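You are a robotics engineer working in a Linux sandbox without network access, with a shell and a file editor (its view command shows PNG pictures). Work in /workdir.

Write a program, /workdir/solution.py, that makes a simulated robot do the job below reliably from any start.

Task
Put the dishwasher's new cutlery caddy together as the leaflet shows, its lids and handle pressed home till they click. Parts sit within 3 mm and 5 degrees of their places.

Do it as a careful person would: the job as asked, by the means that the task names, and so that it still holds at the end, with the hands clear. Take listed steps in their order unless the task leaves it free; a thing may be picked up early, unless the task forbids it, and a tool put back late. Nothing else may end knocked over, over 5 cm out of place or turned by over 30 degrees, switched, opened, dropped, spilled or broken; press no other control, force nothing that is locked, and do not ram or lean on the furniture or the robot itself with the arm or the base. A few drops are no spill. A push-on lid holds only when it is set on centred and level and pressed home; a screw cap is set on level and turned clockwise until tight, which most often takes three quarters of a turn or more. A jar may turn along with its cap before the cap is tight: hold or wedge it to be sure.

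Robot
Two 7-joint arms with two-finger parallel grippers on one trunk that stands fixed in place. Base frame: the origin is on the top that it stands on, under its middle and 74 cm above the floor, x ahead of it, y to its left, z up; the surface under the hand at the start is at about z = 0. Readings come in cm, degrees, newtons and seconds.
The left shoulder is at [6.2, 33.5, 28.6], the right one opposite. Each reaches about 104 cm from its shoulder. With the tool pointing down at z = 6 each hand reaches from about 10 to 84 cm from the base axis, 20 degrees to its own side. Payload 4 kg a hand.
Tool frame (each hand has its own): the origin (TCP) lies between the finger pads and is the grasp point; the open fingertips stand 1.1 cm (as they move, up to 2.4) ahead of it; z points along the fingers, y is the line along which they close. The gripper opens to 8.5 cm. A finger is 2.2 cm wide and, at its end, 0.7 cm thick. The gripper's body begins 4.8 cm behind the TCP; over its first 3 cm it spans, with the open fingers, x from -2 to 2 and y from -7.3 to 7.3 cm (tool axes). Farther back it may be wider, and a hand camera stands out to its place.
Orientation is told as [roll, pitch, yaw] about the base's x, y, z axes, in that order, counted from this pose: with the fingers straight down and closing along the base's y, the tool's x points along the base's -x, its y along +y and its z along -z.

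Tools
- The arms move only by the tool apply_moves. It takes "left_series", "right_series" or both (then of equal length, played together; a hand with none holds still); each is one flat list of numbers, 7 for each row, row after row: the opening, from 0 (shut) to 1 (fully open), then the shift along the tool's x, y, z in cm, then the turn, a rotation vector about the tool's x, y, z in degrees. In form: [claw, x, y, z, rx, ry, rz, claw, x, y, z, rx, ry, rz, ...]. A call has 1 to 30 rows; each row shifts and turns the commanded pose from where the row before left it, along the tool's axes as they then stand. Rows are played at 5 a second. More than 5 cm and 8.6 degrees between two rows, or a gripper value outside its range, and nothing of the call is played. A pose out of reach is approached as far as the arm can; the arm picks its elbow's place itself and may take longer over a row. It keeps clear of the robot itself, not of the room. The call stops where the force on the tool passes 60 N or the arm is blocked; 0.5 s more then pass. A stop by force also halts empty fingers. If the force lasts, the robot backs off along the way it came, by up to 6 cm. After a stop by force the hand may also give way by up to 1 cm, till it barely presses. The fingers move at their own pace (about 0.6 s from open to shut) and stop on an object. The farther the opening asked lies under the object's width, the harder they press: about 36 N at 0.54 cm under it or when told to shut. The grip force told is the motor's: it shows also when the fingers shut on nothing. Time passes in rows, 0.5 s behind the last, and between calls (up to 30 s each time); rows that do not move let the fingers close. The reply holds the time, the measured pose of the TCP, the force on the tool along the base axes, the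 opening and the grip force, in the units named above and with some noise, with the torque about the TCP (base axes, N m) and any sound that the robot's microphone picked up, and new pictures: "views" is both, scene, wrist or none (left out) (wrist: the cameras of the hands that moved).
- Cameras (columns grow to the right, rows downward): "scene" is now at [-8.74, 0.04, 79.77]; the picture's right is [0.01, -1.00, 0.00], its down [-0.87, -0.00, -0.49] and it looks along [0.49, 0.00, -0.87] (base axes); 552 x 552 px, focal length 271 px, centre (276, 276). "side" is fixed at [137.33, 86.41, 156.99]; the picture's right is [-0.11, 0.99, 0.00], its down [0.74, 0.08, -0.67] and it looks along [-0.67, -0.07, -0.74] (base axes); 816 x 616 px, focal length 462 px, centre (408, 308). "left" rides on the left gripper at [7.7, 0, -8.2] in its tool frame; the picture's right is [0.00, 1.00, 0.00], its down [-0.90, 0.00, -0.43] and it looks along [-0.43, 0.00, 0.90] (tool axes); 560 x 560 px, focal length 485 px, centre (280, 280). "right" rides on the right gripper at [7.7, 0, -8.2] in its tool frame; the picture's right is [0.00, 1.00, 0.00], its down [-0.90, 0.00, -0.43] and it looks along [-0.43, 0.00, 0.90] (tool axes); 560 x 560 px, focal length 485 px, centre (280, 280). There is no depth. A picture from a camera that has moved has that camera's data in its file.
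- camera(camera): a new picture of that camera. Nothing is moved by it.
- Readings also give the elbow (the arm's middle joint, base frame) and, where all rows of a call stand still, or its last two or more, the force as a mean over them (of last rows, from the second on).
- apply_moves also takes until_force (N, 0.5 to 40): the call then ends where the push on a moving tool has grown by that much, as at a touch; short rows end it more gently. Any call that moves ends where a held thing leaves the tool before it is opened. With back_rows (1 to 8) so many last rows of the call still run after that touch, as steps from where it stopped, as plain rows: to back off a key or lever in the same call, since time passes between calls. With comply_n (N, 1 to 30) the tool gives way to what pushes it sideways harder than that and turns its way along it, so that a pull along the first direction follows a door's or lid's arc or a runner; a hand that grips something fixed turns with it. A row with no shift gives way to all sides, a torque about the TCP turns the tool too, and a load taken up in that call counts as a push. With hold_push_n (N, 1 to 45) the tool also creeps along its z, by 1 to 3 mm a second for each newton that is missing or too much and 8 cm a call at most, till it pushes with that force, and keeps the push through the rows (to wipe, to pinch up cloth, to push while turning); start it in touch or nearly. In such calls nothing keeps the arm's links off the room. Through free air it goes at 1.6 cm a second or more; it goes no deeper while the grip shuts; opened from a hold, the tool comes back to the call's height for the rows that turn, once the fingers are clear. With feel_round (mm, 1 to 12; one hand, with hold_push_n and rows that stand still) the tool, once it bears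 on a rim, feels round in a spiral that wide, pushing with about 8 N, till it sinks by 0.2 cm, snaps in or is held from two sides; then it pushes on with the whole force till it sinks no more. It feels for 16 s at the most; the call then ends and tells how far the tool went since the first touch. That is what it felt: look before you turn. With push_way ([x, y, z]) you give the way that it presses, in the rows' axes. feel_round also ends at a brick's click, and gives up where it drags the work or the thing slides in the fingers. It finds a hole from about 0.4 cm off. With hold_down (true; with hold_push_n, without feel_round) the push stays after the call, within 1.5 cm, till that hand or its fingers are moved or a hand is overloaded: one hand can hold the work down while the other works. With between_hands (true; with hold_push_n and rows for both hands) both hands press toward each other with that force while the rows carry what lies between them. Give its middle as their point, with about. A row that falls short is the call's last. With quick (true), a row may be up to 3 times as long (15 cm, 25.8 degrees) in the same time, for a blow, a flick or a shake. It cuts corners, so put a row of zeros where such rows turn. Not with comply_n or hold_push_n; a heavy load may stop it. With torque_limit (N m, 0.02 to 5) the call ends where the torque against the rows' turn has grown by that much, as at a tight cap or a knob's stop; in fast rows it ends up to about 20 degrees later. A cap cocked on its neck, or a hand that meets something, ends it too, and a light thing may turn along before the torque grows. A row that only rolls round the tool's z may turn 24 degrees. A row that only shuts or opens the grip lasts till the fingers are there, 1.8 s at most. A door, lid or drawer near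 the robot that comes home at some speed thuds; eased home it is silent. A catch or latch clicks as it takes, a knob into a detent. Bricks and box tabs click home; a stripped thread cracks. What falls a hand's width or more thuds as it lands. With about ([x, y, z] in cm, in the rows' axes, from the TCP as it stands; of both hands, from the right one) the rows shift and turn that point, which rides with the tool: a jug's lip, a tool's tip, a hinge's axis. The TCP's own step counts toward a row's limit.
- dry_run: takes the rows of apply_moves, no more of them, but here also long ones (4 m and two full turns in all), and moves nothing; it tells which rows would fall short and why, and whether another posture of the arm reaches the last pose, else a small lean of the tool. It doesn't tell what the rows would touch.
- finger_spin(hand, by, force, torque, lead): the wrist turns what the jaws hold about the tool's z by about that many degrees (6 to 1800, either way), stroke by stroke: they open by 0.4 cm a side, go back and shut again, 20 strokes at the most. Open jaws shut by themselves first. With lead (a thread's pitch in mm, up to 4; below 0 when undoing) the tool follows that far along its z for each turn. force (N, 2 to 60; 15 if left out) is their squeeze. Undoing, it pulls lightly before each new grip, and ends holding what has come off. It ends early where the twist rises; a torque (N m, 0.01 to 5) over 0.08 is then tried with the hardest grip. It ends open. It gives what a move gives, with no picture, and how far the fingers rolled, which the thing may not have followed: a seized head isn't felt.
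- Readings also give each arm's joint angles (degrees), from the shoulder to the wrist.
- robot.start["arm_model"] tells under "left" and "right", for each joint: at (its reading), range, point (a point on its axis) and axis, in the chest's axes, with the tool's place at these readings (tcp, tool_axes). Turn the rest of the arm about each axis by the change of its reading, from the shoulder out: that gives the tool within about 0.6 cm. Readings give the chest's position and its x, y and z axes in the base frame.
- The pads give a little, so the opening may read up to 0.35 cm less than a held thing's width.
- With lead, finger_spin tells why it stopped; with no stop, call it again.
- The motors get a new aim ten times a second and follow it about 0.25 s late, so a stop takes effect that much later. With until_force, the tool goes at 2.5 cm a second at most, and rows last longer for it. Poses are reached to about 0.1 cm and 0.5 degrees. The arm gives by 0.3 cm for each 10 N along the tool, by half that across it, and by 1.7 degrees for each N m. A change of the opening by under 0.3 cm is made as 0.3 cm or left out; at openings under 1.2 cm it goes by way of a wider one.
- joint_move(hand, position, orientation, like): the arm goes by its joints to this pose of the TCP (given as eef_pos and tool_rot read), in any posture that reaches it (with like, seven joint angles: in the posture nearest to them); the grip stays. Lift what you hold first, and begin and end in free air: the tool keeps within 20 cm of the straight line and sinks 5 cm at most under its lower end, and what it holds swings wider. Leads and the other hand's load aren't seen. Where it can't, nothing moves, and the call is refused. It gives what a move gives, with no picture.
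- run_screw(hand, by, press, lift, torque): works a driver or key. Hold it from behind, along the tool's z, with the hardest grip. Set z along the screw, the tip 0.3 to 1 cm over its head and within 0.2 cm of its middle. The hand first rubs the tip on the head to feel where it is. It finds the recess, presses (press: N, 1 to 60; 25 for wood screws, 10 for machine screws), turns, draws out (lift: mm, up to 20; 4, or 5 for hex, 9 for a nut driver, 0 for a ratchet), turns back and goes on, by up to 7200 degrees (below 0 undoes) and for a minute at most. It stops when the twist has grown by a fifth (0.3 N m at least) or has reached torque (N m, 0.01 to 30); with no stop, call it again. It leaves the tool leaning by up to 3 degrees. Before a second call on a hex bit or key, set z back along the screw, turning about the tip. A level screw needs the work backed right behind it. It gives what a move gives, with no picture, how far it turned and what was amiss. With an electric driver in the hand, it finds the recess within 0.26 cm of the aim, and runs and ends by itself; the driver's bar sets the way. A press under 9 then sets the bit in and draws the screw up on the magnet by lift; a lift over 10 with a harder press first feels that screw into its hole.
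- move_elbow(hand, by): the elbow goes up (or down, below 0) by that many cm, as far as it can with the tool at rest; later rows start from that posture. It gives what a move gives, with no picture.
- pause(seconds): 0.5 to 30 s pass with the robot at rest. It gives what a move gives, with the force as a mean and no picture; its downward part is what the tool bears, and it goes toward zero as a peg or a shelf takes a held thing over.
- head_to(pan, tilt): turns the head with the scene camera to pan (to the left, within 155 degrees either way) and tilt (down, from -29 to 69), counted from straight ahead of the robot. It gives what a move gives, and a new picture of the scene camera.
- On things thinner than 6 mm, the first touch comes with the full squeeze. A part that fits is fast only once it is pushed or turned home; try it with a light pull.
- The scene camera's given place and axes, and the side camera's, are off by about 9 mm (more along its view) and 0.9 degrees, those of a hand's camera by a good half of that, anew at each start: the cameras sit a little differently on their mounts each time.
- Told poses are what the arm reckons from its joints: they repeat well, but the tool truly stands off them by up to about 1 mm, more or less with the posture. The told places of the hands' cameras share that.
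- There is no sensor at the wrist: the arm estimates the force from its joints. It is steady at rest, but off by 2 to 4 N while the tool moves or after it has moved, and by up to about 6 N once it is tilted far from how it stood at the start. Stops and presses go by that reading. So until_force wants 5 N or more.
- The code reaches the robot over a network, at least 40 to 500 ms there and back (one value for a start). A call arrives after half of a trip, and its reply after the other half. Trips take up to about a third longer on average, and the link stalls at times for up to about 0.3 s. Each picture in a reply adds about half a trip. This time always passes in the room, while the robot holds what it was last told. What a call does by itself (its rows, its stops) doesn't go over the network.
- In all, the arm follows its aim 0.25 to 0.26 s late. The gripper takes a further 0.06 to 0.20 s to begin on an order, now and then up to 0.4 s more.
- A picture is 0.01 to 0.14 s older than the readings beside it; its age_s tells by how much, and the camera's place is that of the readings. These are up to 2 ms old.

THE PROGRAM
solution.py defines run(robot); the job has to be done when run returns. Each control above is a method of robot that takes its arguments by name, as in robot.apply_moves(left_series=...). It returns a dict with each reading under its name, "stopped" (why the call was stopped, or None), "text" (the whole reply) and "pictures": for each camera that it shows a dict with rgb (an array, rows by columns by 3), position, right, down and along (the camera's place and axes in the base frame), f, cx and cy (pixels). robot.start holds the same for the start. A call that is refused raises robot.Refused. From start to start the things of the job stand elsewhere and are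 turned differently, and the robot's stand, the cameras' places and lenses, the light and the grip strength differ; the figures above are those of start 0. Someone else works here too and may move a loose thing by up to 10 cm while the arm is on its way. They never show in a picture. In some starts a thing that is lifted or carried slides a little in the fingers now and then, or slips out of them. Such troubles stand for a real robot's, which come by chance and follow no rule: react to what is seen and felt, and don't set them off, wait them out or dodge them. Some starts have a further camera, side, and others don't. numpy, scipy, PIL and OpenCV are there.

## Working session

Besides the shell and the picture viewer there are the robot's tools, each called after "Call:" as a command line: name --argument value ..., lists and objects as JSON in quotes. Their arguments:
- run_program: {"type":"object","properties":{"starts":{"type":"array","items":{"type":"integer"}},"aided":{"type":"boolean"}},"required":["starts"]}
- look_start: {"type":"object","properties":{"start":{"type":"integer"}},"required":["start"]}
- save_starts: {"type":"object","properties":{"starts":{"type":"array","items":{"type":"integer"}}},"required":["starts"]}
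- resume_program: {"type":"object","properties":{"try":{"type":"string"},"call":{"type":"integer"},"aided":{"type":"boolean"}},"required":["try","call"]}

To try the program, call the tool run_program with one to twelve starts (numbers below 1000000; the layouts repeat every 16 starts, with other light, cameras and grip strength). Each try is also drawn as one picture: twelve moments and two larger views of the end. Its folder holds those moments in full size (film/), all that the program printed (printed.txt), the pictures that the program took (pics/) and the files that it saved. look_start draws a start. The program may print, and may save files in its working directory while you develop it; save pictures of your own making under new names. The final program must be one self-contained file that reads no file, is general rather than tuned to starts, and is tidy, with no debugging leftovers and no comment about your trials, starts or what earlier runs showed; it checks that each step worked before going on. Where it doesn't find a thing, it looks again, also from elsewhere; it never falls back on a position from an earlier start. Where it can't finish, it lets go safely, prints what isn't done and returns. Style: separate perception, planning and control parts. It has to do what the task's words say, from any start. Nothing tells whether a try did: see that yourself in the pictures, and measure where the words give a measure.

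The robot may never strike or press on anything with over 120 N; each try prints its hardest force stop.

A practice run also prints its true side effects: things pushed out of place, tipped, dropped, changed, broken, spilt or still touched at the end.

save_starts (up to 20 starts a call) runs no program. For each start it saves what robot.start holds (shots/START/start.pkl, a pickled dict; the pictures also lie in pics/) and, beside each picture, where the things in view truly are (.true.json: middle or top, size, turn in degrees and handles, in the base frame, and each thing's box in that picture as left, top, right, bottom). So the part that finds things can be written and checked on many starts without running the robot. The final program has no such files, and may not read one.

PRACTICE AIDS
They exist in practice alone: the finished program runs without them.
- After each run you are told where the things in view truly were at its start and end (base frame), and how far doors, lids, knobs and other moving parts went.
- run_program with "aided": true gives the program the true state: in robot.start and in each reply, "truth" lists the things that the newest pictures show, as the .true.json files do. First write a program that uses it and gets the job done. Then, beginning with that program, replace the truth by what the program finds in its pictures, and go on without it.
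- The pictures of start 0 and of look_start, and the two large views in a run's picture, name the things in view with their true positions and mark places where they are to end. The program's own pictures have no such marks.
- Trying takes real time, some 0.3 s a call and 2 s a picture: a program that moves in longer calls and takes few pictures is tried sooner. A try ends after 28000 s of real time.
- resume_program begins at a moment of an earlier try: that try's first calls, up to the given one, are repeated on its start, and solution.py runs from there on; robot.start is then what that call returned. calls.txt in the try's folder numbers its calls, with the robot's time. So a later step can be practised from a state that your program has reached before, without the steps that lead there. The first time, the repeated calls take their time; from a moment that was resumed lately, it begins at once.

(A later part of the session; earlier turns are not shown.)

```bash
cd /workdir; cat src/f_control.py src/g_scout.py
```

```text
# ----------------------------------------------------------------------------------------------
# Control
# ----------------------------------------------------------------------------------------------

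class Trouble(Exception):
    """A step did not go as planned."""


class Unreachable(Trouble):
    """An arm has no free way to where it should go."""


class Astray(Trouble):
    """A part is not where it should be. It comes with the pose at which it was last known."""

    def __init__(self, part, how):
        super().__init__(f"the {part.shape.name} {how}")
        self.part = part


class Hand:
    """One arm. It keeps track of the commanded pose and turns poses into rows."""

    AIM_STEP = 0.1      # the arm follows its aim in steps of this size

    def __init__(self, robot, side):
        self.robot, self.side = robot, side
        model = robot.start["arm_model"][side]
        self.shoulder = np.add(robot.start["chest position"], model["point"][1])
        self.joint_sense = np.sign(model["axis"][0][2])
        self.load = None        # the held part, with its pose in the tool's frame
        self.grasp = None       # and how it is held
        self.mount = np.eye(4)
        self.claw = 8.5         # the commanded opening
        self.clicks = 0         # how often something was heard to click home
        self._read(robot.start)
        self.aim = self.pose

    def _read(self, reply):
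        self.pose = frame(reply[self.side + "_eef_pos"])
        turn = Rotation.from_euler("xyz", reply[self.side + "_tool_rot"], degrees=True)
        self.pose[:3, :3] = turn.as_matrix() @ np.diag([-1.0, 1.0, -1.0])
        self.opening = reply[self.side + "_opening"]
        self.joints = reply[self.side + "_joint angles"]
        self.clicks += sum(str(reply.get("heard")).count(word) for word in ("snap", "click"))
        if reply["stopped"] or any("out of reach" in key for key in reply):
            self.aim = self.pose
        if self.load and ("left the tool" in str(reply["stopped"]) or self.opening < 0.94 * self.grasp.width - 0.2):
            part, self.load = self.load.moved(self.pose), None
            raise Astray(part, "slipped out of the fingers")

    def _rows(self, poses, step, turn_step=8.5):
        """The rows that lead from the commanded pose through these poses."""
        rows, here = [], self.aim
        for pose in poses:
            shift, turn = pose[:3, 3] - here[:3, 3], turn_between(here, pose)
            count = int(max(1, np.ceil(np.linalg.norm(shift) / step), np.ceil(np.linalg.norm(turn) / turn_step)))
            for _ in range(count):
                rows.append([*(shift @ here[:3, :3] / count), *(turn / count)])
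                here = here @ frame(rows[-1][:3], rows[-1][3:])
        return rows

    def _series(self, rows):
        return {self.side + "_series": [float(value) for row in rows for value in (min(1, self.claw / 8.5), *row)]}

    def _play(self, rows, picture=False, **options):
        """Plays rows until they end or are stopped, and returns the last reply."""
        while True:
            batch, rows = rows[:30], rows[30:]
            views = "wrist" if picture and not rows else "none"
            reply = self.robot.apply_moves(views=views, **self._series(batch), **options)
            for row in batch:
                self.aim = self.aim @ frame(row[:3], row[3:])
            self._read(reply)
            if not rows or self.aim is self.pose:
                return reply

    def move(self, poses, step=4.9, look=False, rest=True):
        """Goes through the poses in free air and comes to rest. With look, returns the view from there."""
        reply = self._play(self._rows(poses + poses[-1:] * (2 if look else int(rest)), step), picture=look)
        if reply["stopped"] or distance(self.pose, poses[-1]) > 2.5 or (look and not reply["pictures"]):
            self.take_posture(self.joints)
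            raise Trouble(f"the {self.side} arm did not get to its goal ({reply['stopped'] or 'out of reach'})")
        return self._view(reply["pictures"][self.side]) if look else None

    def _view(self, picture):
        axes = np.column_stack([picture["right"], picture["down"], picture["along"]])
        position = self.pose[:3, 3] + axes @ CAMERA_IN_TOOL[:3, :3].T @ CAMERA_IN_TOOL[:3, 3]
        fingers = [box.grown(0.15).moved(self.pose) for box in finger_boxes(self.opening)]
        return View({**picture, "position": position}, self.mount, fingers)

    def centre(self, goal, point):
        """Corrects sideways until a point that rides with the tool is as near to its place as it gets."""
        for _ in range(3):
            steps = np.round((place(goal, point) - place(self.pose, point))[:2] / self.AIM_STEP / 1.1)
            if not steps.any():
                break
            self.move([shifted(self.aim, *(steps * self.AIM_STEP))])

    def push(self, shift, force=6.0, step=0.5):
        """Goes straight by at most this shift, and tells whether something pushed back that hard."""
        return bool(self._play(self._rows([shifted(self.aim, *shift)], step), until_force=force)["stopped"])

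    def lower(self, depth, force=6.0, step=0.5):
        return self.push(-depth * UP, force, step)

    def bear_down(self, force):
        """Creeps straight down until the tool pushes with this force."""
        self._play(self._rows([self.aim] * 15, 1.0), hold_push_n=force, push_way=(-self.aim[2, :3]).tolist())
        self.aim = shifted(self.pose, z=-0.03 * force)

    def lift(self, height, step=1.5):
        self._play(self._rows([shifted(self.aim, z=height)], step))

    def back_off(self, by):
        self._play(self._rows([backed(self.aim, by)], 1.5))

    def relax(self):
        """Takes the downward push off the tool."""
        self.lift(max(0.0, self.pose[2, 3] - self.aim[2, 3]), step=0.5)

    def untwist(self):
        """Brings the arm into the posture with its elbow up and its joints in mid-range."""
        bearing, upper, elbow, _, bend, turn = posture(self.shoulder, self.pose)
        self.take_posture([bearing * self.joint_sense, upper, 0, elbow, 0, bend, turn * self.joint_sense])

    def take_posture(self, like):
        """Makes the present pose the commanded one, with the joints as near to the given angles as they can be."""
        angles = Rotation.from_matrix(self.pose[:3, :3] @ np.diag([-1, 1, -1])).as_euler("xyz", degrees=True)
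        with contextlib.suppress(self.robot.Refused):
            reply = self.robot.joint_move(hand=self.side, position=self.pose[:3, 3].tolist(),
                                          orientation=angles.tolist(), like=[float(angle) for angle in like])
            self.aim = self.pose
            self._read(reply)

    def set_opening(self, opening):
        self.claw = opening
        self._play(self._rows([self.aim], 1.0))

    def shut_in_place(self, width):
        """Closes on something that lies on the ground, drawing back by as much as the fingertips advance."""
        for opening in np.arange(self.claw - 0.4, max(width - 0.9, 1.2), -0.4):
            advance, self.claw = finger_reach(opening) - finger_reach(self.opening), opening
            self.back_off(advance)
            if self.opening > opening + 0.25:
                break
        self.set_opening(0)

    def hold(self, shape, grip, grasp):
        """Takes note of a part in the fingers, with its pose in the tool's frame."""
        self.load, self.grasp = Part(shape, grip), replace(grasp, pose=inverse(grip))

    def release(self):
        self.load = None
        self.set_opening(self.grasp.opening)

    def reaches(self, poses):
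        rows = self._rows(poses[::-(len(poses) // 25 + 1)][::-1], 100.0, 170.0)
        try:
            return self.side + " hand would fall short" not in self.robot.dry_run(**self._series(rows))
        except self.robot.Refused:
            return False

    def boxes(self):
        return hand_boxes(max(self.opening, self.claw)) + (self.load.boxes() if self.load else [])


class Arms:
    """Both arms. Mostly one works while the other waits at the side."""

    HIGH = 29.0         # from this height of the tool on, an arm may change its posture

    def __init__(self, robot):
        self.hands = [Hand(robot, "left"), Hand(robot, "right")]
        self.bench = Bench([hand.shoulder for hand in self.hands])
        self.out = list(self.hands)

    def other(self, hand):
        return self.hands[1 - self.hands.index(hand)]

    def holder(self):
        return next((hand for hand in self.hands if hand.load), None)

    def obstacles(self, hand):
        other = self.other(hand)
        return self.bench.obstacles() + [box.moved(other.pose) for box in other.boxes()]

    def other_arm(self, hand):
        return limbs(self.other(hand).shoulder, self.other(hand).pose)

    def use(self, hand):
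        """Makes room for one hand, or with None parks both. An empty hand gives way to one with a part first."""
        if self.holder() in self.out and self.holder() is not hand and distance(*(h.pose for h in self.hands)) < 40:
            hand = None
        for other in sorted(self.out, key=lambda other: other.load is not None):
            if other is not hand:
                self.travel(other, waiting_places(other, self.bench))
                self.out.remove(other)

    def way(self, hand, goal, onward=()):
        """A free way to a goal from which the arm also reaches some further poses, or None."""
        for poses in routes(hand.shoulder, hand.aim, goal, hand.boxes(), self.obstacles(hand)):
            if hand.reaches(poses + list(onward)):
                return poses
        return None

    def untwist(self, hand, limit):
        """Resets an arm whose upper arm has rolled further than a limit, and tells whether it did."""
        if abs(hand.joints[2]) < limit or distance(hand.pose, self.other(hand).pose) < 35:
            return False
        if hand.pose[2, 3] < self.HIGH:
            hand.lift(self.HIGH + 1 - hand.pose[2, 3], step=4)
        hand.untwist()
        return abs(hand.joints[2]) < limit

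    def ease(self, hand):
        """Takes a hand a short way out of a tight spot, if it is in one, and tells whether it did."""
        obstacles = self.obstacles(hand) + [ground(BOARD_TOP)]
        ways = escapes(hand.shoulder, hand.aim, hand.boxes(), obstacles, self.other_arm(hand))
        for poses in filter(hand.reaches, ways[:8]):
            hand.move(poses, step=2.5)
            return True
        return False

    def travel(self, hand, goals, look=False, onward=()):
        """Goes to the first of some poses that is free and in reach."""
        self.out += [] if hand in self.out else [hand]
        self.untwist(hand, np.inf if hand.load else 90)
        for _ in range(4):
            for goal in goals[:10]:
                poses = self.way(hand, goal, onward)
                if poses:
                    return hand.move(poses, look=look)
            if not (goals and (self.ease(hand) or self.untwist(hand, 20))):
                break
        raise Unreachable(f"the {hand.side} hand has no free way to its goal")

    def view_of(self, hand, point, range_, wish):
        hand.claw = 8.5
        boxes, obstacles = hand.boxes(), self.obstacles(hand) + [ground(BOARD_TOP + 3)]
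        goals = (goal for goal in viewpoints(hand.shoulder, self.other_arm(hand), np.array(point, float), range_, wish)
                 if clearance([goal], boxes, obstacles) > 2.5)
        return self.travel(hand, list(itertools.islice(goals, 10)), look=True)


# ----------------------------------------------------------------------------------------------
# Looking round
# ----------------------------------------------------------------------------------------------

@dataclass
class Look:
    """How a kind of part is looked for and looked at."""
    count: int          # how many there are
    support: float      # what a sighting needs to count
    points: int
    range_: float       # from how far it is measured
    turns: tuple = (0,)     # and with the hand turned by how much from the grasp


LOOKS = {BLUE_LID: Look(4, 0.85, 140, 23), ORANGE_LID: Look(2, 0.85, 140, 23), LONG_DIVIDER: Look(1, 0.80, 160, 33),
         CROSS_DIVIDER: Look(3, 0.76, 75, 26), HANDLE: Look(1, 0.76, 150, 33, (90, -90))}
SURVEY = ((31, 5), (29, 34), (33, -30), (31, -14), (40, -25), (20, 15), (20, -15), (40, 25), (28, -50), (28, 48))
DOUBT = 0.22        # by so much the support may fall short once a part is expected there
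SURVEY_RANGE, CADDY_RANGE = 47, 31
SIDESTEPS = ((0, 4), (4, 0), (-1, -2.6), (-2.6, -1))     # of the camera, across its view, to tell depth
ROUGH_SHELL = replace(SHELL, spread=(1, 1, 1, 1, 1, 2))     # as seen by a camera that is not yet calibrated
ROUGH_RISES = np.arange(-1.5, 1.6, 0.5)


def shows_shell(sighting):
    return sighting.support > 0.7 and sighting.points > 150


class Scout:
    """Takes the hand cameras where they are needed and keeps the bench up to date."""

    def __init__(self, arms):
        self.arms, self.bench = arms, arms.bench

    def hand_for(self, spot):
        """The nearer hand, unless that one holds something; the other makes room for it."""
        hand = self.arms.hands[0 if spot[1] > 0 else 1]
        hand = self.arms.other(hand) if hand.load else hand
        self.arms.use(hand)
        return hand

    def views(self, spots, wishes=(from_above(),), range_=SURVEY_RANGE):
        """Views of one spot after another, each with its spot and its hand."""
        for spot, wish in itertools.product(spots, wishes):
            try:
                hand = self.hand_for(spot)
                yield spot, hand, self.arms.view_of(hand, (*spot, 0), range_, wish)
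            except Unreachable:
                continue

    # The caddy

    def find_shell(self, shape, rises=(0,)):
        last = [self.bench.shell.pose[:2, 3]] if self.bench.shell else []
        for spot, _, view in self.views([*last, *SURVEY]):
            for sighting in filter(shows_shell, search(shape, view, spot, 20, count=2, rises=rises)):
                return self.bench.note_shell(sighting.pose)
        raise Trouble("the shell was not found")

    def calibrate(self, hand):
        """Learns how the hand's camera sits from the shell as seen from five sides."""
        side = np.sign(hand.shoulder[1])
        for _ in range(3):
            self.arms.use(hand)
            hand.mount = np.eye(4)
            views, poses = [], []
            for turn, lean in ((135, 25), (65, 5), (0, -10), (-65, 5), (-135, 25)):
                shell = self.bench.shell.pose
                view = self.arms.view_of(hand, shell[:3, 3], CADDY_RANGE, from_above(turn * side, lean))
                sighting = refine(ROUGH_SHELL, view, shell, rises=ROUGH_RISES, radius=3.5)
                if shows_shell(sighting):
                    views.append(view)
                    poses.append(sighting.pose)
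            if len(views) >= 4:
                mount, shell, misfit = calibrate_camera(views, poses)
                if misfit < 1.2:
                    hand.mount = mount
                    return self.bench.note_shell(shell)
            self.find_shell(ROUGH_SHELL, ROUGH_RISES)
        raise Trouble(f"the {hand.side} camera could not be calibrated")

    def caddy_shape(self):
        return replace(SHELL, screens=self.bench.covers())

    def view_caddy(self, hand):
        """Looks at the caddy from above and measures where it stands."""
        for turn in (None, 90, -90):
            self.arms.use(hand)
            view = self.arms.view_of(hand, self.bench.shell.pose[:3, 3], CADDY_RANGE, from_above(turn))
            sighting = refine(self.caddy_shape(), view, self.bench.shell.pose)
            if shows_shell(sighting):
                self.bench.note_shell(sighting.pose)
                return view
            self.find_shell(self.caddy_shape())
        raise Trouble("the caddy could not be measured")

    def seated(self, view, shape, seat):
        """Whether a view shows a part in its seat."""
        expected = self.bench.shell.pose @ seat
        covers = [box.moved(self.bench.shell.pose) for box in self.bench.covers()]
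        sighting = fit_pose(OVER_CADDY.get(shape, shape), [view], expected, (0.15, 0.15, 0.1, 0.3, 0.3, 1), covers, 4)
        if shape in SLOTS and not unbroken_top(view, shape, sighting.pose, self.bench.shell.pose):
            return False
        return sighting.support > (0.65 if shape in LIDS else 0.43) and distance(sighting.pose, expected) < 0.35

    # The loose parts

    def missing(self, shape):
        return LOOKS[shape].count - sum(part.shape is shape for part in self.bench.loose + self.bench.fitted)

    def confirm(self, part, first_eye):
        """Looks at an upright part from closer by and from another side, and tells whether it is really there."""
        look, hand = LOOKS[part.shape], self.hand_for(part.pose[:2, 3])
        view = self.arms.view_of(hand, part.pose[:3, 3], look.range_ + 5, from_across(part.pose, first_eye))
        sighting = refine(part.shape, view, part.pose, self.bench.boxes())
        return (sighting.support > look.support - DOUBT and sighting.points > look.points / 2
                and distance(sighting.pose, part.pose) < (1.5 if part.shape in LIDS else 0.6))

    def note_standing(self, shape, view, spot):
        """Notes the upright parts of one kind that a view shows and that are not yet known."""
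        screens = [box.grown(0.5) for box in self.bench.boxes() + self.bench.shell.boxes()]
        for sighting in search(shape, view, spot, 22, screens, self.missing(shape) + 1):
            part, look = Part(shape, sighting.pose), LOOKS[shape]
            likely = sighting.support > look.support - DOUBT / 2 and sighting.points >= look.points
            if likely and tilt(part.pose) < 20 and self.missing(shape) and self.bench.has_room(part):
                with contextlib.suppress(Unreachable):
                    if (shape in LIDS and sighting.support > look.support) or self.confirm(part, view.pose[:3, 3]):
                        self.bench.note(part)

    def survey(self):
        """Finds one kind of part after another, taking in further places for as long as any is missing."""
        for shape, views in zip(LOOKS, itertools.tee(self.views(SURVEY), len(LOOKS))):
            for spot, _, view in views:
                self.note_standing(shape, view, spot)
                if not self.missing(shape):
                    break

    def screens(self, hand, part):
        other = self.arms.other(hand)
        fingers = [box.grown(0.15).moved(other.pose) for box in hand_boxes(other.opening)]
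        return [box.grown(0.1) for box in self.bench.boxes(without=part)] + fingers

    def sight(self, hand, view, range_, part, earlier=()):
        """Adds views from close beside a first one, and looks in them for a part in any pose. Returns it with the views."""
        start, views, screens = hand.aim, [view], self.screens(hand, part)
        for shift in SIDESTEPS:
            poses = self.arms.way(hand, shifted(start, *view.pose[:3, :2] @ shift))
            if poses:
                views.append(hand.move(poses, look=True))
        if len(views) < 4:
            raise Unreachable(f"the {hand.side} hand has no room to look round")
        points = self.bench.unexplained(surface_points(views, range_), screens)
        sighting = locate(part.shape, [*views, *earlier], tinted(part.shape, view, points), part.pose, screens)
        if sighting:
            self.bench.clutter = points[~inside_any(Part(part.shape, sighting.pose).boxes(), points, 1.0)]
        return sighting, views

    def study(self, hand, part, other_eye, earlier=()):
        """Measures a part in any pose, from its broad side and not from where another eye is. Returns the views."""
        range_, eyes = LOOKS[part.shape].range_ + 4, [other_eye]
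        for _ in range(2):
            wish = facing(part, self.screens(hand, part), self.bench.behind(), eyes)
            view = self.arms.view_of(hand, part.face()[:3, 3], range_, wish)
            sighting, views = self.sight(hand, view, range_, part, earlier)
            if sighting:
                part.pose = sighting.pose
                return views
            eyes.append(view.pose[:3, 3])
        raise Astray(part, "is not where it seemed to be")

    def hunt(self, lost):
        """Finds a part that has fallen or been moved: from several sides round where it last was, then everywhere."""
        shape, round_about = lost.shape, (from_above(), from_above(90, -5), from_above(-90, -5), from_above(0, -5))
        known = len(self.bench.loose)
        for spot, hand, view in itertools.chain(self.views([lost.pose[:2, 3]], round_about), self.views(SURVEY)):
            self.note_standing(shape, view, spot)
            if len(self.bench.loose) > known:
                return self.bench.loose[-1]
            with contextlib.suppress(Astray, Unreachable):
                sighting, views = self.sight(hand, view, SURVEY_RANGE, lost)
                if sighting:
                    part = Part(shape, sighting.pose, upright=False)
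                    self.study(hand, part, view.pose[:3, 3], views[:2])
                    if self.bench.has_room(part):
                        self.bench.note(part)
                        return part
        raise Trouble(f"the {shape.name} was not found")
```

```bash
cd /workdir; cat src/c_perception.py
```

```text
# ----------------------------------------------------------------------------------------------
# Perception: measuring in pictures
# ----------------------------------------------------------------------------------------------

class View:
    """A picture, where it was taken from and the boxes known to stand in the way."""

    def __init__(self, picture, mount=np.eye(4), screens=()):
        self.rgb = picture["rgb"].astype(np.float32)
        self.focal = float(picture["f"])
        self.centre = np.array([picture["cx"], picture["cy"]], float) - 0.5
        self.told = frame(picture["position"])
        axes = np.column_stack([picture["right"], picture["down"], picture["along"]])
        self.told[:3, :3] = Rotation.from_matrix(axes).as_matrix()
        self.pose = self.told @ mount
        self.screens = list(screens)
        self._channels = {}

    def channel(self, colour):
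        """The picture with its colours weighted so or, without weights, with all three of them."""
        if colour not in self._channels:
            self._channels[colour] = self.rgb @ np.array(colour, np.float32) if colour else 20 * np.log(self.rgb + 25)
        return self._channels[colour]

    def pixels(self, points, pose=None):
        seen = place(inverse(self.pose if pose is None else pose), points)
        return self.centre + self.focal * seen[..., :2] / np.maximum(seen[..., 2:], 0.1)

    def on_plane(self, pixels, height):
        """Where the rays through these pixels meet a level plane."""
        flat = (np.asarray(pixels, float) - self.centre) / self.focal
        rays = np.concatenate([flat, np.ones_like(flat[..., :1])], -1) @ self.pose[:3, :3].T
        return self.pose[:3, 3] + rays * (height - self.pose[2, 3]) / np.minimum(rays[..., 2:], -0.05)

    def shows(self, points, screens=(), border=3):
        """Whether each point is in the picture and not hidden."""
        pixels = self.pixels(points)
        shown = ((pixels > border) & (pixels < np.array(self.rgb.shape[1::-1]) - 1 - border)).all(-1)
        for box in [*self.screens, *screens]:
            shown &= ~box.hides(self.pose[:3, 3], points)
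        return shown

    def sample(self, image, pixels):
        pixels = pixels.astype(np.float32)
        return cv2.remap(image, pixels[..., 0], pixels[..., 1], cv2.INTER_LINEAR, borderMode=cv2.BORDER_REPLICATE)


@dataclass
class Sighting:
    """A fitted pose, the share of the visible outline that lies on edges, and how much was visible."""
    pose: np.ndarray
    support: float
    points: int


def visible_outline(view, shape, pose, screens):
    """The outline points that a view shows: in the part's frame, as pixels, and their inward normals."""
    rows = shape.outline.rows
    to_eye = place(inverse(pose), view.pose[:3, 3]) - rows[:, :3]
    to_eye /= np.linalg.norm(to_eye, axis=1, keepdims=True)
    facing, beyond, into_hole = (rows[:, 9:].reshape(-1, 3, 3) * to_eye[:, None]).sum(2).T
    rows = rows[(facing > 0) & (beyond <= 0) & (np.abs(into_hole) >= 0.45 * np.linalg.norm(rows[:, 15:], axis=1))]
    rows = rows[view.shows(place(pose, rows[:, :3]), [*screens, *(box.moved(pose) for box in shape.screens)])]
    pixels, ahead, inside = (view.pixels(place(pose, rows[:, :3] + step))
                             for step in (0, 0.01 * rows[:, 3:6], 0.01 * rows[:, 6:9]))
    normals = (ahead - pixels) @ [[0, 1], [-1, 0]]
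    normals /= np.linalg.norm(normals, axis=1, keepdims=True) + 1e-12
    normals *= np.sign(((inside - pixels) * normals).sum(1, keepdims=True))
    return rows[:, :3], pixels, normals


def find_edges(view, colour, pixels, normals, reach):
    """The offset along each normal to the best edge within reach at which a colour rises, and how clear that edge is."""
    if not len(pixels):
        return np.zeros(0), np.zeros(0)
    step, pad = 0.25, 10
    offsets = np.arange(-round(reach / step) - pad, round(reach / step) + pad + 1) * step
    line = pixels[:, None] + offsets[None, :, None] * normals[:, None]
    along = (normals @ [[0, 1], [-1, 0]])[:, None]
    profile = np.mean([view.sample(view.channel(colour), line + k * along) for k in (-1.5, -0.5, 0.5, 1.5)], 0)
    slope = ndimage.gaussian_filter1d(profile, 0.7 / step, axis=1, order=1) / step
    if not colour:
        slope = 2 * np.linalg.norm(slope, axis=2)
    before, middle, after = (slope[:, pad + k:slope.shape[1] - pad + k] for k in (-1, 0, 1))
    offsets = offsets[pad:-pad]
    merit = np.where((middle >= before) & (middle > after), middle, 0) * np.exp(-(offsets / reach) ** 2)
    best = np.arange(len(pixels)), merit.argmax(1)
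    bend = np.minimum(before[best] - 2 * middle[best] + after[best], -1e-6)
    offset = offsets[best[1]] + step * np.clip((before[best] - after[best]) / (2 * bend), -1, 1)
    strength = np.where(merit[best] > 0, middle[best], 0)
    return offset, strength ** 2 / (strength ** 2 + 3.0 ** 2)


def fit_pose(shape, views, guess, spread, screens=(), reach=6.0, start=None):
    """Fits a part's outline to the edges in some views.

    spread tells how far the pose may lie from the guess, along and about the part's own axes.
    """
    spread = np.append(spread, 0.3)
    state = np.zeros(7)     # shift, turn, and the pixels by which the part's colour bleeds outward
    if start is not None:
        state[:6] = np.concatenate([place(inverse(guess), start[:3, 3]), turn_between(guess, start)])
    nudges = np.diag([1e-3] * 3 + [1e-2] * 3 + [1e-2])

    def pose_of(values):
        return guess @ frame(values[:3], values[3:6])

    def matches(radius):
        found = []
        for view in views:
            points, pixels, normals = visible_outline(view, shape, pose_of(state), screens)
            offset, clarity = find_edges(view, shape.colour, pixels, normals, radius)
            found.append((view, points, pixels + offset[:, None] * normals, normals, clarity))
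        return found

    def misses(values, found):
        pose = pose_of(values)
        return np.concatenate([((view.pixels(place(pose, points)) - edges) * normals).sum(1) - values[6]
                               for view, points, edges, normals, _ in found])

    for radius in np.geomspace(reach, 1.75, max(2, round(2.2 * np.log2(reach)))):
        found = matches(radius)
        clarity = np.concatenate([match[4] for match in found])
        scale = max(0.45, radius / 4)
        for _ in range(4):
            miss = misses(state, found)
            slopes = np.column_stack([(misses(state + n, found) - miss) / n.sum() for n in nudges])
            weight = clarity / (1 + (miss / scale) ** 2) / (2.0 * scale) ** 2
            state -= np.linalg.solve(slopes.T @ (weight[:, None] * slopes) + np.diag(spread ** -2.0),
                                     slopes.T @ (weight * miss) + state / spread ** 2)
    found = matches(2.5)
    agree = np.concatenate([match[4] for match in found]) * np.exp(-(misses(state, found) / 1.2) ** 2)
    return Sighting(pose_of(state), float(agree.sum() / max(len(agree), 12)), len(agree))


def doubled(directions):
    """Directions in a plane with their angles doubled, so that opposite ones become the same."""
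    first, second = np.moveaxis(directions, -1, 0)
    return np.stack([first ** 2 - second ** 2, 2 * first * second], -1)


def edge_directions(image, faint=6.0):
    """An image's slopes along its rows and columns, all about equally long unless faint; doubled if it has colours."""
    slope = np.stack([ndimage.gaussian_filter(image, 0.8, order=order, axes=(0, 1)) for order in ((1, 0), (0, 1))], -1)
    if image.ndim == 3:
        slope, faint = doubled(slope).sum(2), faint / 2
    return slope / (np.linalg.norm(slope, axis=-1, keepdims=True) + faint)


def match_edges(slope, spots, normals, size):
    """How well edges through these cells, counted from a centre, fit the slopes around every centre."""
    stencil = np.zeros((2 * size + 1, 2 * size + 1, 2), np.float32)
    np.add.at(stencil, tuple(np.round(spots).astype(int).T + size), normals / len(spots))
    return cv2.matchTemplate(slope, stencil, cv2.TM_CCORR)


def scan_plane(view, shape, plane, radius, headings, cell=0.12, count=1, screens=()):
    """The likeliest poses of a part whose top face lies in a plane, around its origin, with their scores."""
    rows = shape.outline.rows
    rows = rows[(rows[:, 11] > 0.01) & (rows[:, 14] <= 0.01) & (rows[:, 2] > -0.5)]
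    inward = rows[:, 6:8] / np.linalg.norm(rows[:, 6:8], axis=1, keepdims=True)
    size = int(np.linalg.norm(rows[:, :2], axis=1).max() / cell) + 2
    ticks = np.arange(-int(radius / cell) - size, int(radius / cell) + size + 1) * cell
    grid = np.stack([*np.meshgrid(ticks, ticks, indexing="ij"), np.zeros((len(ticks),) * 2)], -1)
    blur = max(0.3, 0.4 * cell * view.focal / distance(view.pose, plane))
    flat = view.sample(cv2.GaussianBlur(view.channel(shape.colour), (0, 0), blur), view.pixels(place(plane, grid)))
    slope = edge_directions(flat)
    shown = view.shows(place(plane, grid[::3, ::3]), screens, border=1)
    slope *= shown.repeat(3, 0).repeat(3, 1)[:len(ticks), :len(ticks), None]
    best = np.full((len(ticks) - 2 * size,) * 2, -1.0)
    turned = np.zeros_like(best)
    for angle in headings:
        turn = frame(turn=(0, 0, angle))[:2, :2]
        normals = inward @ turn.T if shape.colour else doubled(inward @ turn.T)
        score = match_edges(slope, rows[:, :2] @ turn.T / cell, normals, size)
        turned[score > best] = angle
        best = np.maximum(best, score)
    peaks = np.argwhere(best == ndimage.maximum_filter(best, int(4.0 / cell)))
    peaks = sorted(map(tuple, peaks), key=lambda peak: -best[peak])[:count]
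    return [(best[i, j], plane @ frame(grid[i + size, j + size], (0, 0, turned[i, j]))) for i, j in peaks]


def tab_share(view, shape, pose):
    """How well the lid's colour fills the place where its tab should hide the holes."""
    tab = [(x, y, 1.45) for x in np.linspace(-1.35, 1.35, 28) for y in (-0.1, 0.1)]
    return np.percentile(view.sample(view.channel(shape.colour), view.pixels(place(pose, [tab]))), 15)


def refine(shape, view, rough, screens=(), rises=(0,), radius=1.2):
    """The best fit among starts at several heights, and for a lid at several tilts, around a rough pose."""
    tips = [(0, 0, 0)]
    if shape in LIDS:
        rises = (-0.8, 0, 0.8)
        tips += [(11 * np.cos(angle), 11 * np.sin(angle), 0) for angle in np.arange(8) * np.pi / 4]
    starts = []
    for rise, tip in itertools.product(rises, tips):
        plane = level(rough) @ frame(turn=tip)
        plane[:3, 3] = view.on_plane(view.pixels(rough[:3, 3]), rough[2, 3] + rise)
        starts += scan_plane(view, shape, plane, radius, np.arange(-3, 4) * shape.heading_step / 2, screens=screens)
    starts.sort(key=lambda start: -start[0])
    reach = 8 if shape is HANDLE else 3.5
    fits = [fit_pose(shape, [view], pose, shape.spread, screens, reach) for _, pose in starts[:3]]
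    best = max(fits, key=lambda fit: fit.support)
    if shape in LIDS:
        other = fit_pose(shape, [view], best.pose @ frame(turn=(0, 0, 90)), shape.spread, screens, reach)
        best = max(best, other, key=lambda fit: tab_share(view, shape, fit.pose))
    return best


def search(shape, view, middle, radius, screens=(), count=1, rises=(0,)):
    """The upright parts of one kind that a view shows around a place, best first."""
    plane = frame((*middle[:2], BOARD_TOP + shape.height))
    headings = np.arange(-90, 0 if shape in LIDS else 90, shape.heading_step)
    cell = 0.12 if shape in LIDS else 0.2
    found = [refine(shape, view, pose, screens, rises)
             for score, pose in scan_plane(view, shape, plane, radius, headings, cell, count, screens) if score > 0.12]
    return sorted(found, key=lambda sighting: -sighting.support)


def texture(view):
    """A picture's fine detail, at about the same strength everywhere."""
    light = np.log(view.rgb + 12)
    detail = cv2.GaussianBlur(light, (0, 0), 0.8) - cv2.GaussianBlur(light, (0, 0), 3)
    return detail / (np.sqrt(cv2.GaussianBlur((detail ** 2).sum(-1), (0, 0), 2.5))[..., None] + 0.03)


def surface_points(views, range_):
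    """Points on what the first view shows, from the depths at which views from close beside it agree with it."""
    first, textures = views[0], [texture(view) for view in views]
    lens = np.array([[first.focal, 0, first.centre[0]], [0, first.focal, first.centre[1]], [0, 0, 1]])
    nearness = np.arange(0.75 / range_, 1.8 / range_, 0.15 / first.focal)
    costs = []
    for near in nearness:
        differences = []
        for view, detail in zip(views[1:], textures[1:]):
            step = inverse(view.pose) @ first.pose
            warp = lens @ (step[:3, :3] + np.outer(step[:3, 3], (0, 0, near))) @ np.linalg.inv(lens)
            moved = cv2.warpPerspective(detail, warp, detail.shape[1::-1], flags=cv2.INTER_LINEAR | cv2.WARP_INVERSE_MAP)
            differences.append(np.minimum(cv2.transform(cv2.absdiff(moved, textures[0]), np.ones((1, 3))), 1))
        costs.append(cv2.GaussianBlur(np.mean(differences, 0), (0, 0), 2)[::3, ::3].copy())
    costs = np.array(costs)
    best = costs.argmin(0).clip(1, len(costs) - 2)
    before, least, after = (np.take_along_axis(costs, best[None] + k, 0)[0] for k in (-1, 0, 1))
    between_steps = np.clip((before - after) / np.maximum(2 * (before + after - 2 * least), 1e-6), -1, 1)
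    depth = 1 / np.interp(best + between_steps, np.arange(len(costs)), nearness)
    rival = np.where(np.abs(np.arange(len(costs))[:, None, None] - best) > 4, costs, np.inf).min(0)
    rows, columns = 3 * np.indices(best.shape)
    rays = np.stack([columns, rows, np.ones_like(rows)], -1) @ np.linalg.inv(lens).T
    return place(first.pose, (rays * depth[..., None])[least < 0.8 * rival])


def inside_any(boxes, points, margin):
    return np.any([box.grown(margin).contains(points) for box in boxes], axis=0)


def main_axes(points):
    """The frame in the middle of some points whose x runs along them and whose z stands out of them."""
    axes = np.linalg.eigh(np.cov(points.T))[1]
    return from_axes(axes[:, 1], axes[:, 0], points.mean(0))


def clusters(points, half, count):
    """The frames of the boxes of this size that hold the most points and have the fewest just outside."""
    for _ in range(count):
        found = []
        for seed in points[::max(1, len(points) // 60)]:
            held = np.linalg.norm(points - seed, axis=1) < 1.2 + 1.5 * half[2]
            for share in (0.3, 0.6, 1, 1):
                if held.sum() < 20:
                    break
                pose = main_axes(points[held])
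                held = Box(pose, np.maximum(share * half, half[2])).contains(points)
            else:
                around = Box(pose, half + (0, 1, 0.8)).contains(points)
                found.append((2 * held.sum() - around.sum(), pose, around))
        if not found:
            return
        _, pose, around = max(found, key=lambda entry: entry[0])
        yield pose, place(inverse(pose), points[around])
        points = points[~around]


def leaning_sheet(points, ys, height=27.0):
    """The slab under the leaflet's face if some points show it: a broad plane that leans away from the robot."""
    for plane, own in clusters(points, np.array([25, 25, 0.3]), 1):
        normal = plane[:3, 2] * np.sign(plane[2, 2])
        if len(own) > 600 and own[:, 1].std() > 3 and normal[0] < -0.75 and normal[2] > 0.4:
            face = from_axes(unit(np.cross(normal, UP)), normal, plane[:3, 3])
            return Box.spanning((np.array([0, height]) - face[2, 3]) / face[2, 0], ys - face[1, 3], (-20, 0)).moved(face)
    return None


def tinted(shape, view, points):
    """Those points that have about a part's colour."""
    tint = cv2.GaussianBlur(np.min([view.channel(weights) for weights in FALLEN[shape].tints], 0), (0, 0), 1)
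    return points[ndimage.map_coordinates(tint, view.pixels(points).T[::-1], order=1, mode="nearest") > 0]


def plate_poses(shape, view, points, screens):
    """Rough poses of a divider or lid, from flat patches among some points and the pattern of its holes."""
    look, eye = FALLEN[shape], view.pose[:3, 3]
    half = look.pattern.length / 2
    headings = np.arange(0, 90 if shape in LIDS else 180, 0.75 * look.pattern.heading_step)
    scans = []
    for plane, _ in clusters(points, np.array([half, half, 0.25]), 6):
        facing = plane[:3, 2] @ unit(eye - plane[:3, 3])
        if abs(facing) > 0.3:
            plane = plane @ frame(turn=(180 * (facing < 0), 0, 0))
            scans += scan_plane(view, look.pattern, plane, 0.7 * half + 1, headings, 0.12, 2, screens)
    return [pose @ inverse(side) for _, pose in sorted(scans, key=lambda scan: -scan[0])[:3] for side in look.sides]


def handle_poses(points):
    """Rough poses of the handle, from long thin clusters among some points and the points that its legs would hold."""
    bar = HANDLE.solids[0]
    for line, own in clusters(points, np.array([1.4 * bar.half[0], 0.9, 0.9]), 4):
        first, last = np.percentile(own[:, 0], (1, 99))
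        if last - first > 0.6 * bar.half[0]:
            alongs = np.arange(min(first + bar.half[0], last - bar.half[0]) - 1, max(first + bar.half[0], last - bar.half[0]) + 1, 0.3)
            for roll in range(0, 360, 15):
                poses = [line @ frame((along, 0, 0), (roll, 0, 0)) @ inverse(bar.pose) for along in alongs]
                yield max(poses, key=lambda pose: inside_any(HANDLE.solids, place(inverse(pose), points), 0.4).sum())


def locate(shape, views, points, guess, screens):
    """A part in any pose, from some views and from points that no known thing accounts for; None if it isn't there."""
    look, reach = FALLEN[shape], 10 if shape is HANDLE else 4

    def score(fit):
        """How many of the points a pose holds, less those that it narrowly misses."""
        held, near = (inside_any(look.model.solids, place(inverse(fit.pose), points), gap).sum() for gap in (0.3, 1.2))
        return replace(fit, points=max(0, 2 * held - near))

    def fits(some, starts):
        found = [score(fit_pose(look.model, some, start, (1, 1, 1, 8, 8, 8), screens, reach)) for start in starts]
        return sorted(found, key=lambda fit: -fit.support * (fit.points + 30))

    rough = handle_poses(points) if shape is HANDLE else plate_poses(shape, views[0], points, screens)
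    best = fits(views, [fit.pose for fit in fits(views[::2], [guess, *rough])[:4]])[0]
    hops = [look.sides[0][:3, :2] @ np.multiply(hop, look.pitch) for hop in itertools.product((0, 1, -1), repeat=2)]
    best = fits(views, [best.pose @ frame(hop) for hop in hops])[0]
    return replace(best, pose=turned_like(best.pose, guess)) if best.support > 0.5 and best.points > 50 else None


def unbroken_top(view, shape, pose, shell):
    """Whether a divider's top edge shows as a line that is all along about as bright as the shell's rim."""
    rim = [(x, y, 0) for x in (-5.75, 5.75) for y in np.linspace(-11, 11, 30)]
    top = [(x * shape.length, 0, 0) for x in np.linspace(-0.46, 0.46, 60)]
    rim, top = view.sample(view.channel((1, 1, 1)), view.pixels([place(shell, rim), place(pose, top)]))
    return np.percentile(top, 20) > 0.75 * np.median(rim)


def held_lid(shape, view, expected, closing, opening):
    """A lid in fingers that close along its x (0) or y (1). It may have slid down, along them or round."""
    pinched, free = np.eye(3)[[closing, 1 - closing]]
    model, spread = OVER_CADDY[shape], (0.08, 0.03, 0.15, 0.3, 1, 0.3)
    if closing == 0:
        spread = (0.03, 0.01, 0.15, 1, 0.3, 2)
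        model = replace(model, outline=model.outline.squeezed(opening / (2 * TAB.half[0] + PAD_GIVE)))

    def best(alongs, tips):
        starts = [shifted(expected, z=-slide) @ frame(along * free, tip * pinched)
                  for slide, along, tip in itertools.product(np.arange(-0.2, 1.3, 0.2), alongs, tips)]
        fits = [fit_pose(model, [view], pose, spread, reach=5) for pose in starts]
        return max(fits, key=lambda fit: fit.support - 0.05 * distance(fit.pose, expected))
    sighting = best([0], [0])
    return sighting if sighting.support > 0.6 else best(np.arange(-3, 4) * 0.25, np.arange(-2, 3) * 6)


def calibrate_camera(views, shell_poses):
    """How a hand camera sits on its mount, and the shell's pose, from the shell as seen from several sides."""
    corners = np.array([(x, y, 0) for x in (-5.9, 5.9) for y in (-11.9, 0, 11.9)])
    seen = [view.pixels(place(pose, corners)) for view, pose in zip(views, shell_poses)]
    guess = level(shell_poses[0])
    spread = np.array([0.4] * 3 + [0.5] * 3 + [3, 3, 3, 0.05, 0.05, 3] + [0.03] * 3 * len(views))

    def misses(values):
        mount, shell = frame(values[:3], values[3:6]), guess @ frame(values[6:9], values[9:12])
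        errors = [view.pixels(place(shell, corners), shifted(view.told, *sag) @ mount) - pixels
                  for view, pixels, sag in zip(views, seen, values[12:].reshape(-1, 3))]
        return np.concatenate([np.ravel(errors) / 0.15, values / spread])

    result = least_squares(misses, np.zeros(len(spread)), x_scale=spread)
    values = result.x
    misfit = float(np.sqrt(np.mean(result.fun ** 2)))
    return frame(values[:3], values[3:6]), level(guess @ frame(values[6:9], values[9:12])), misfit
```

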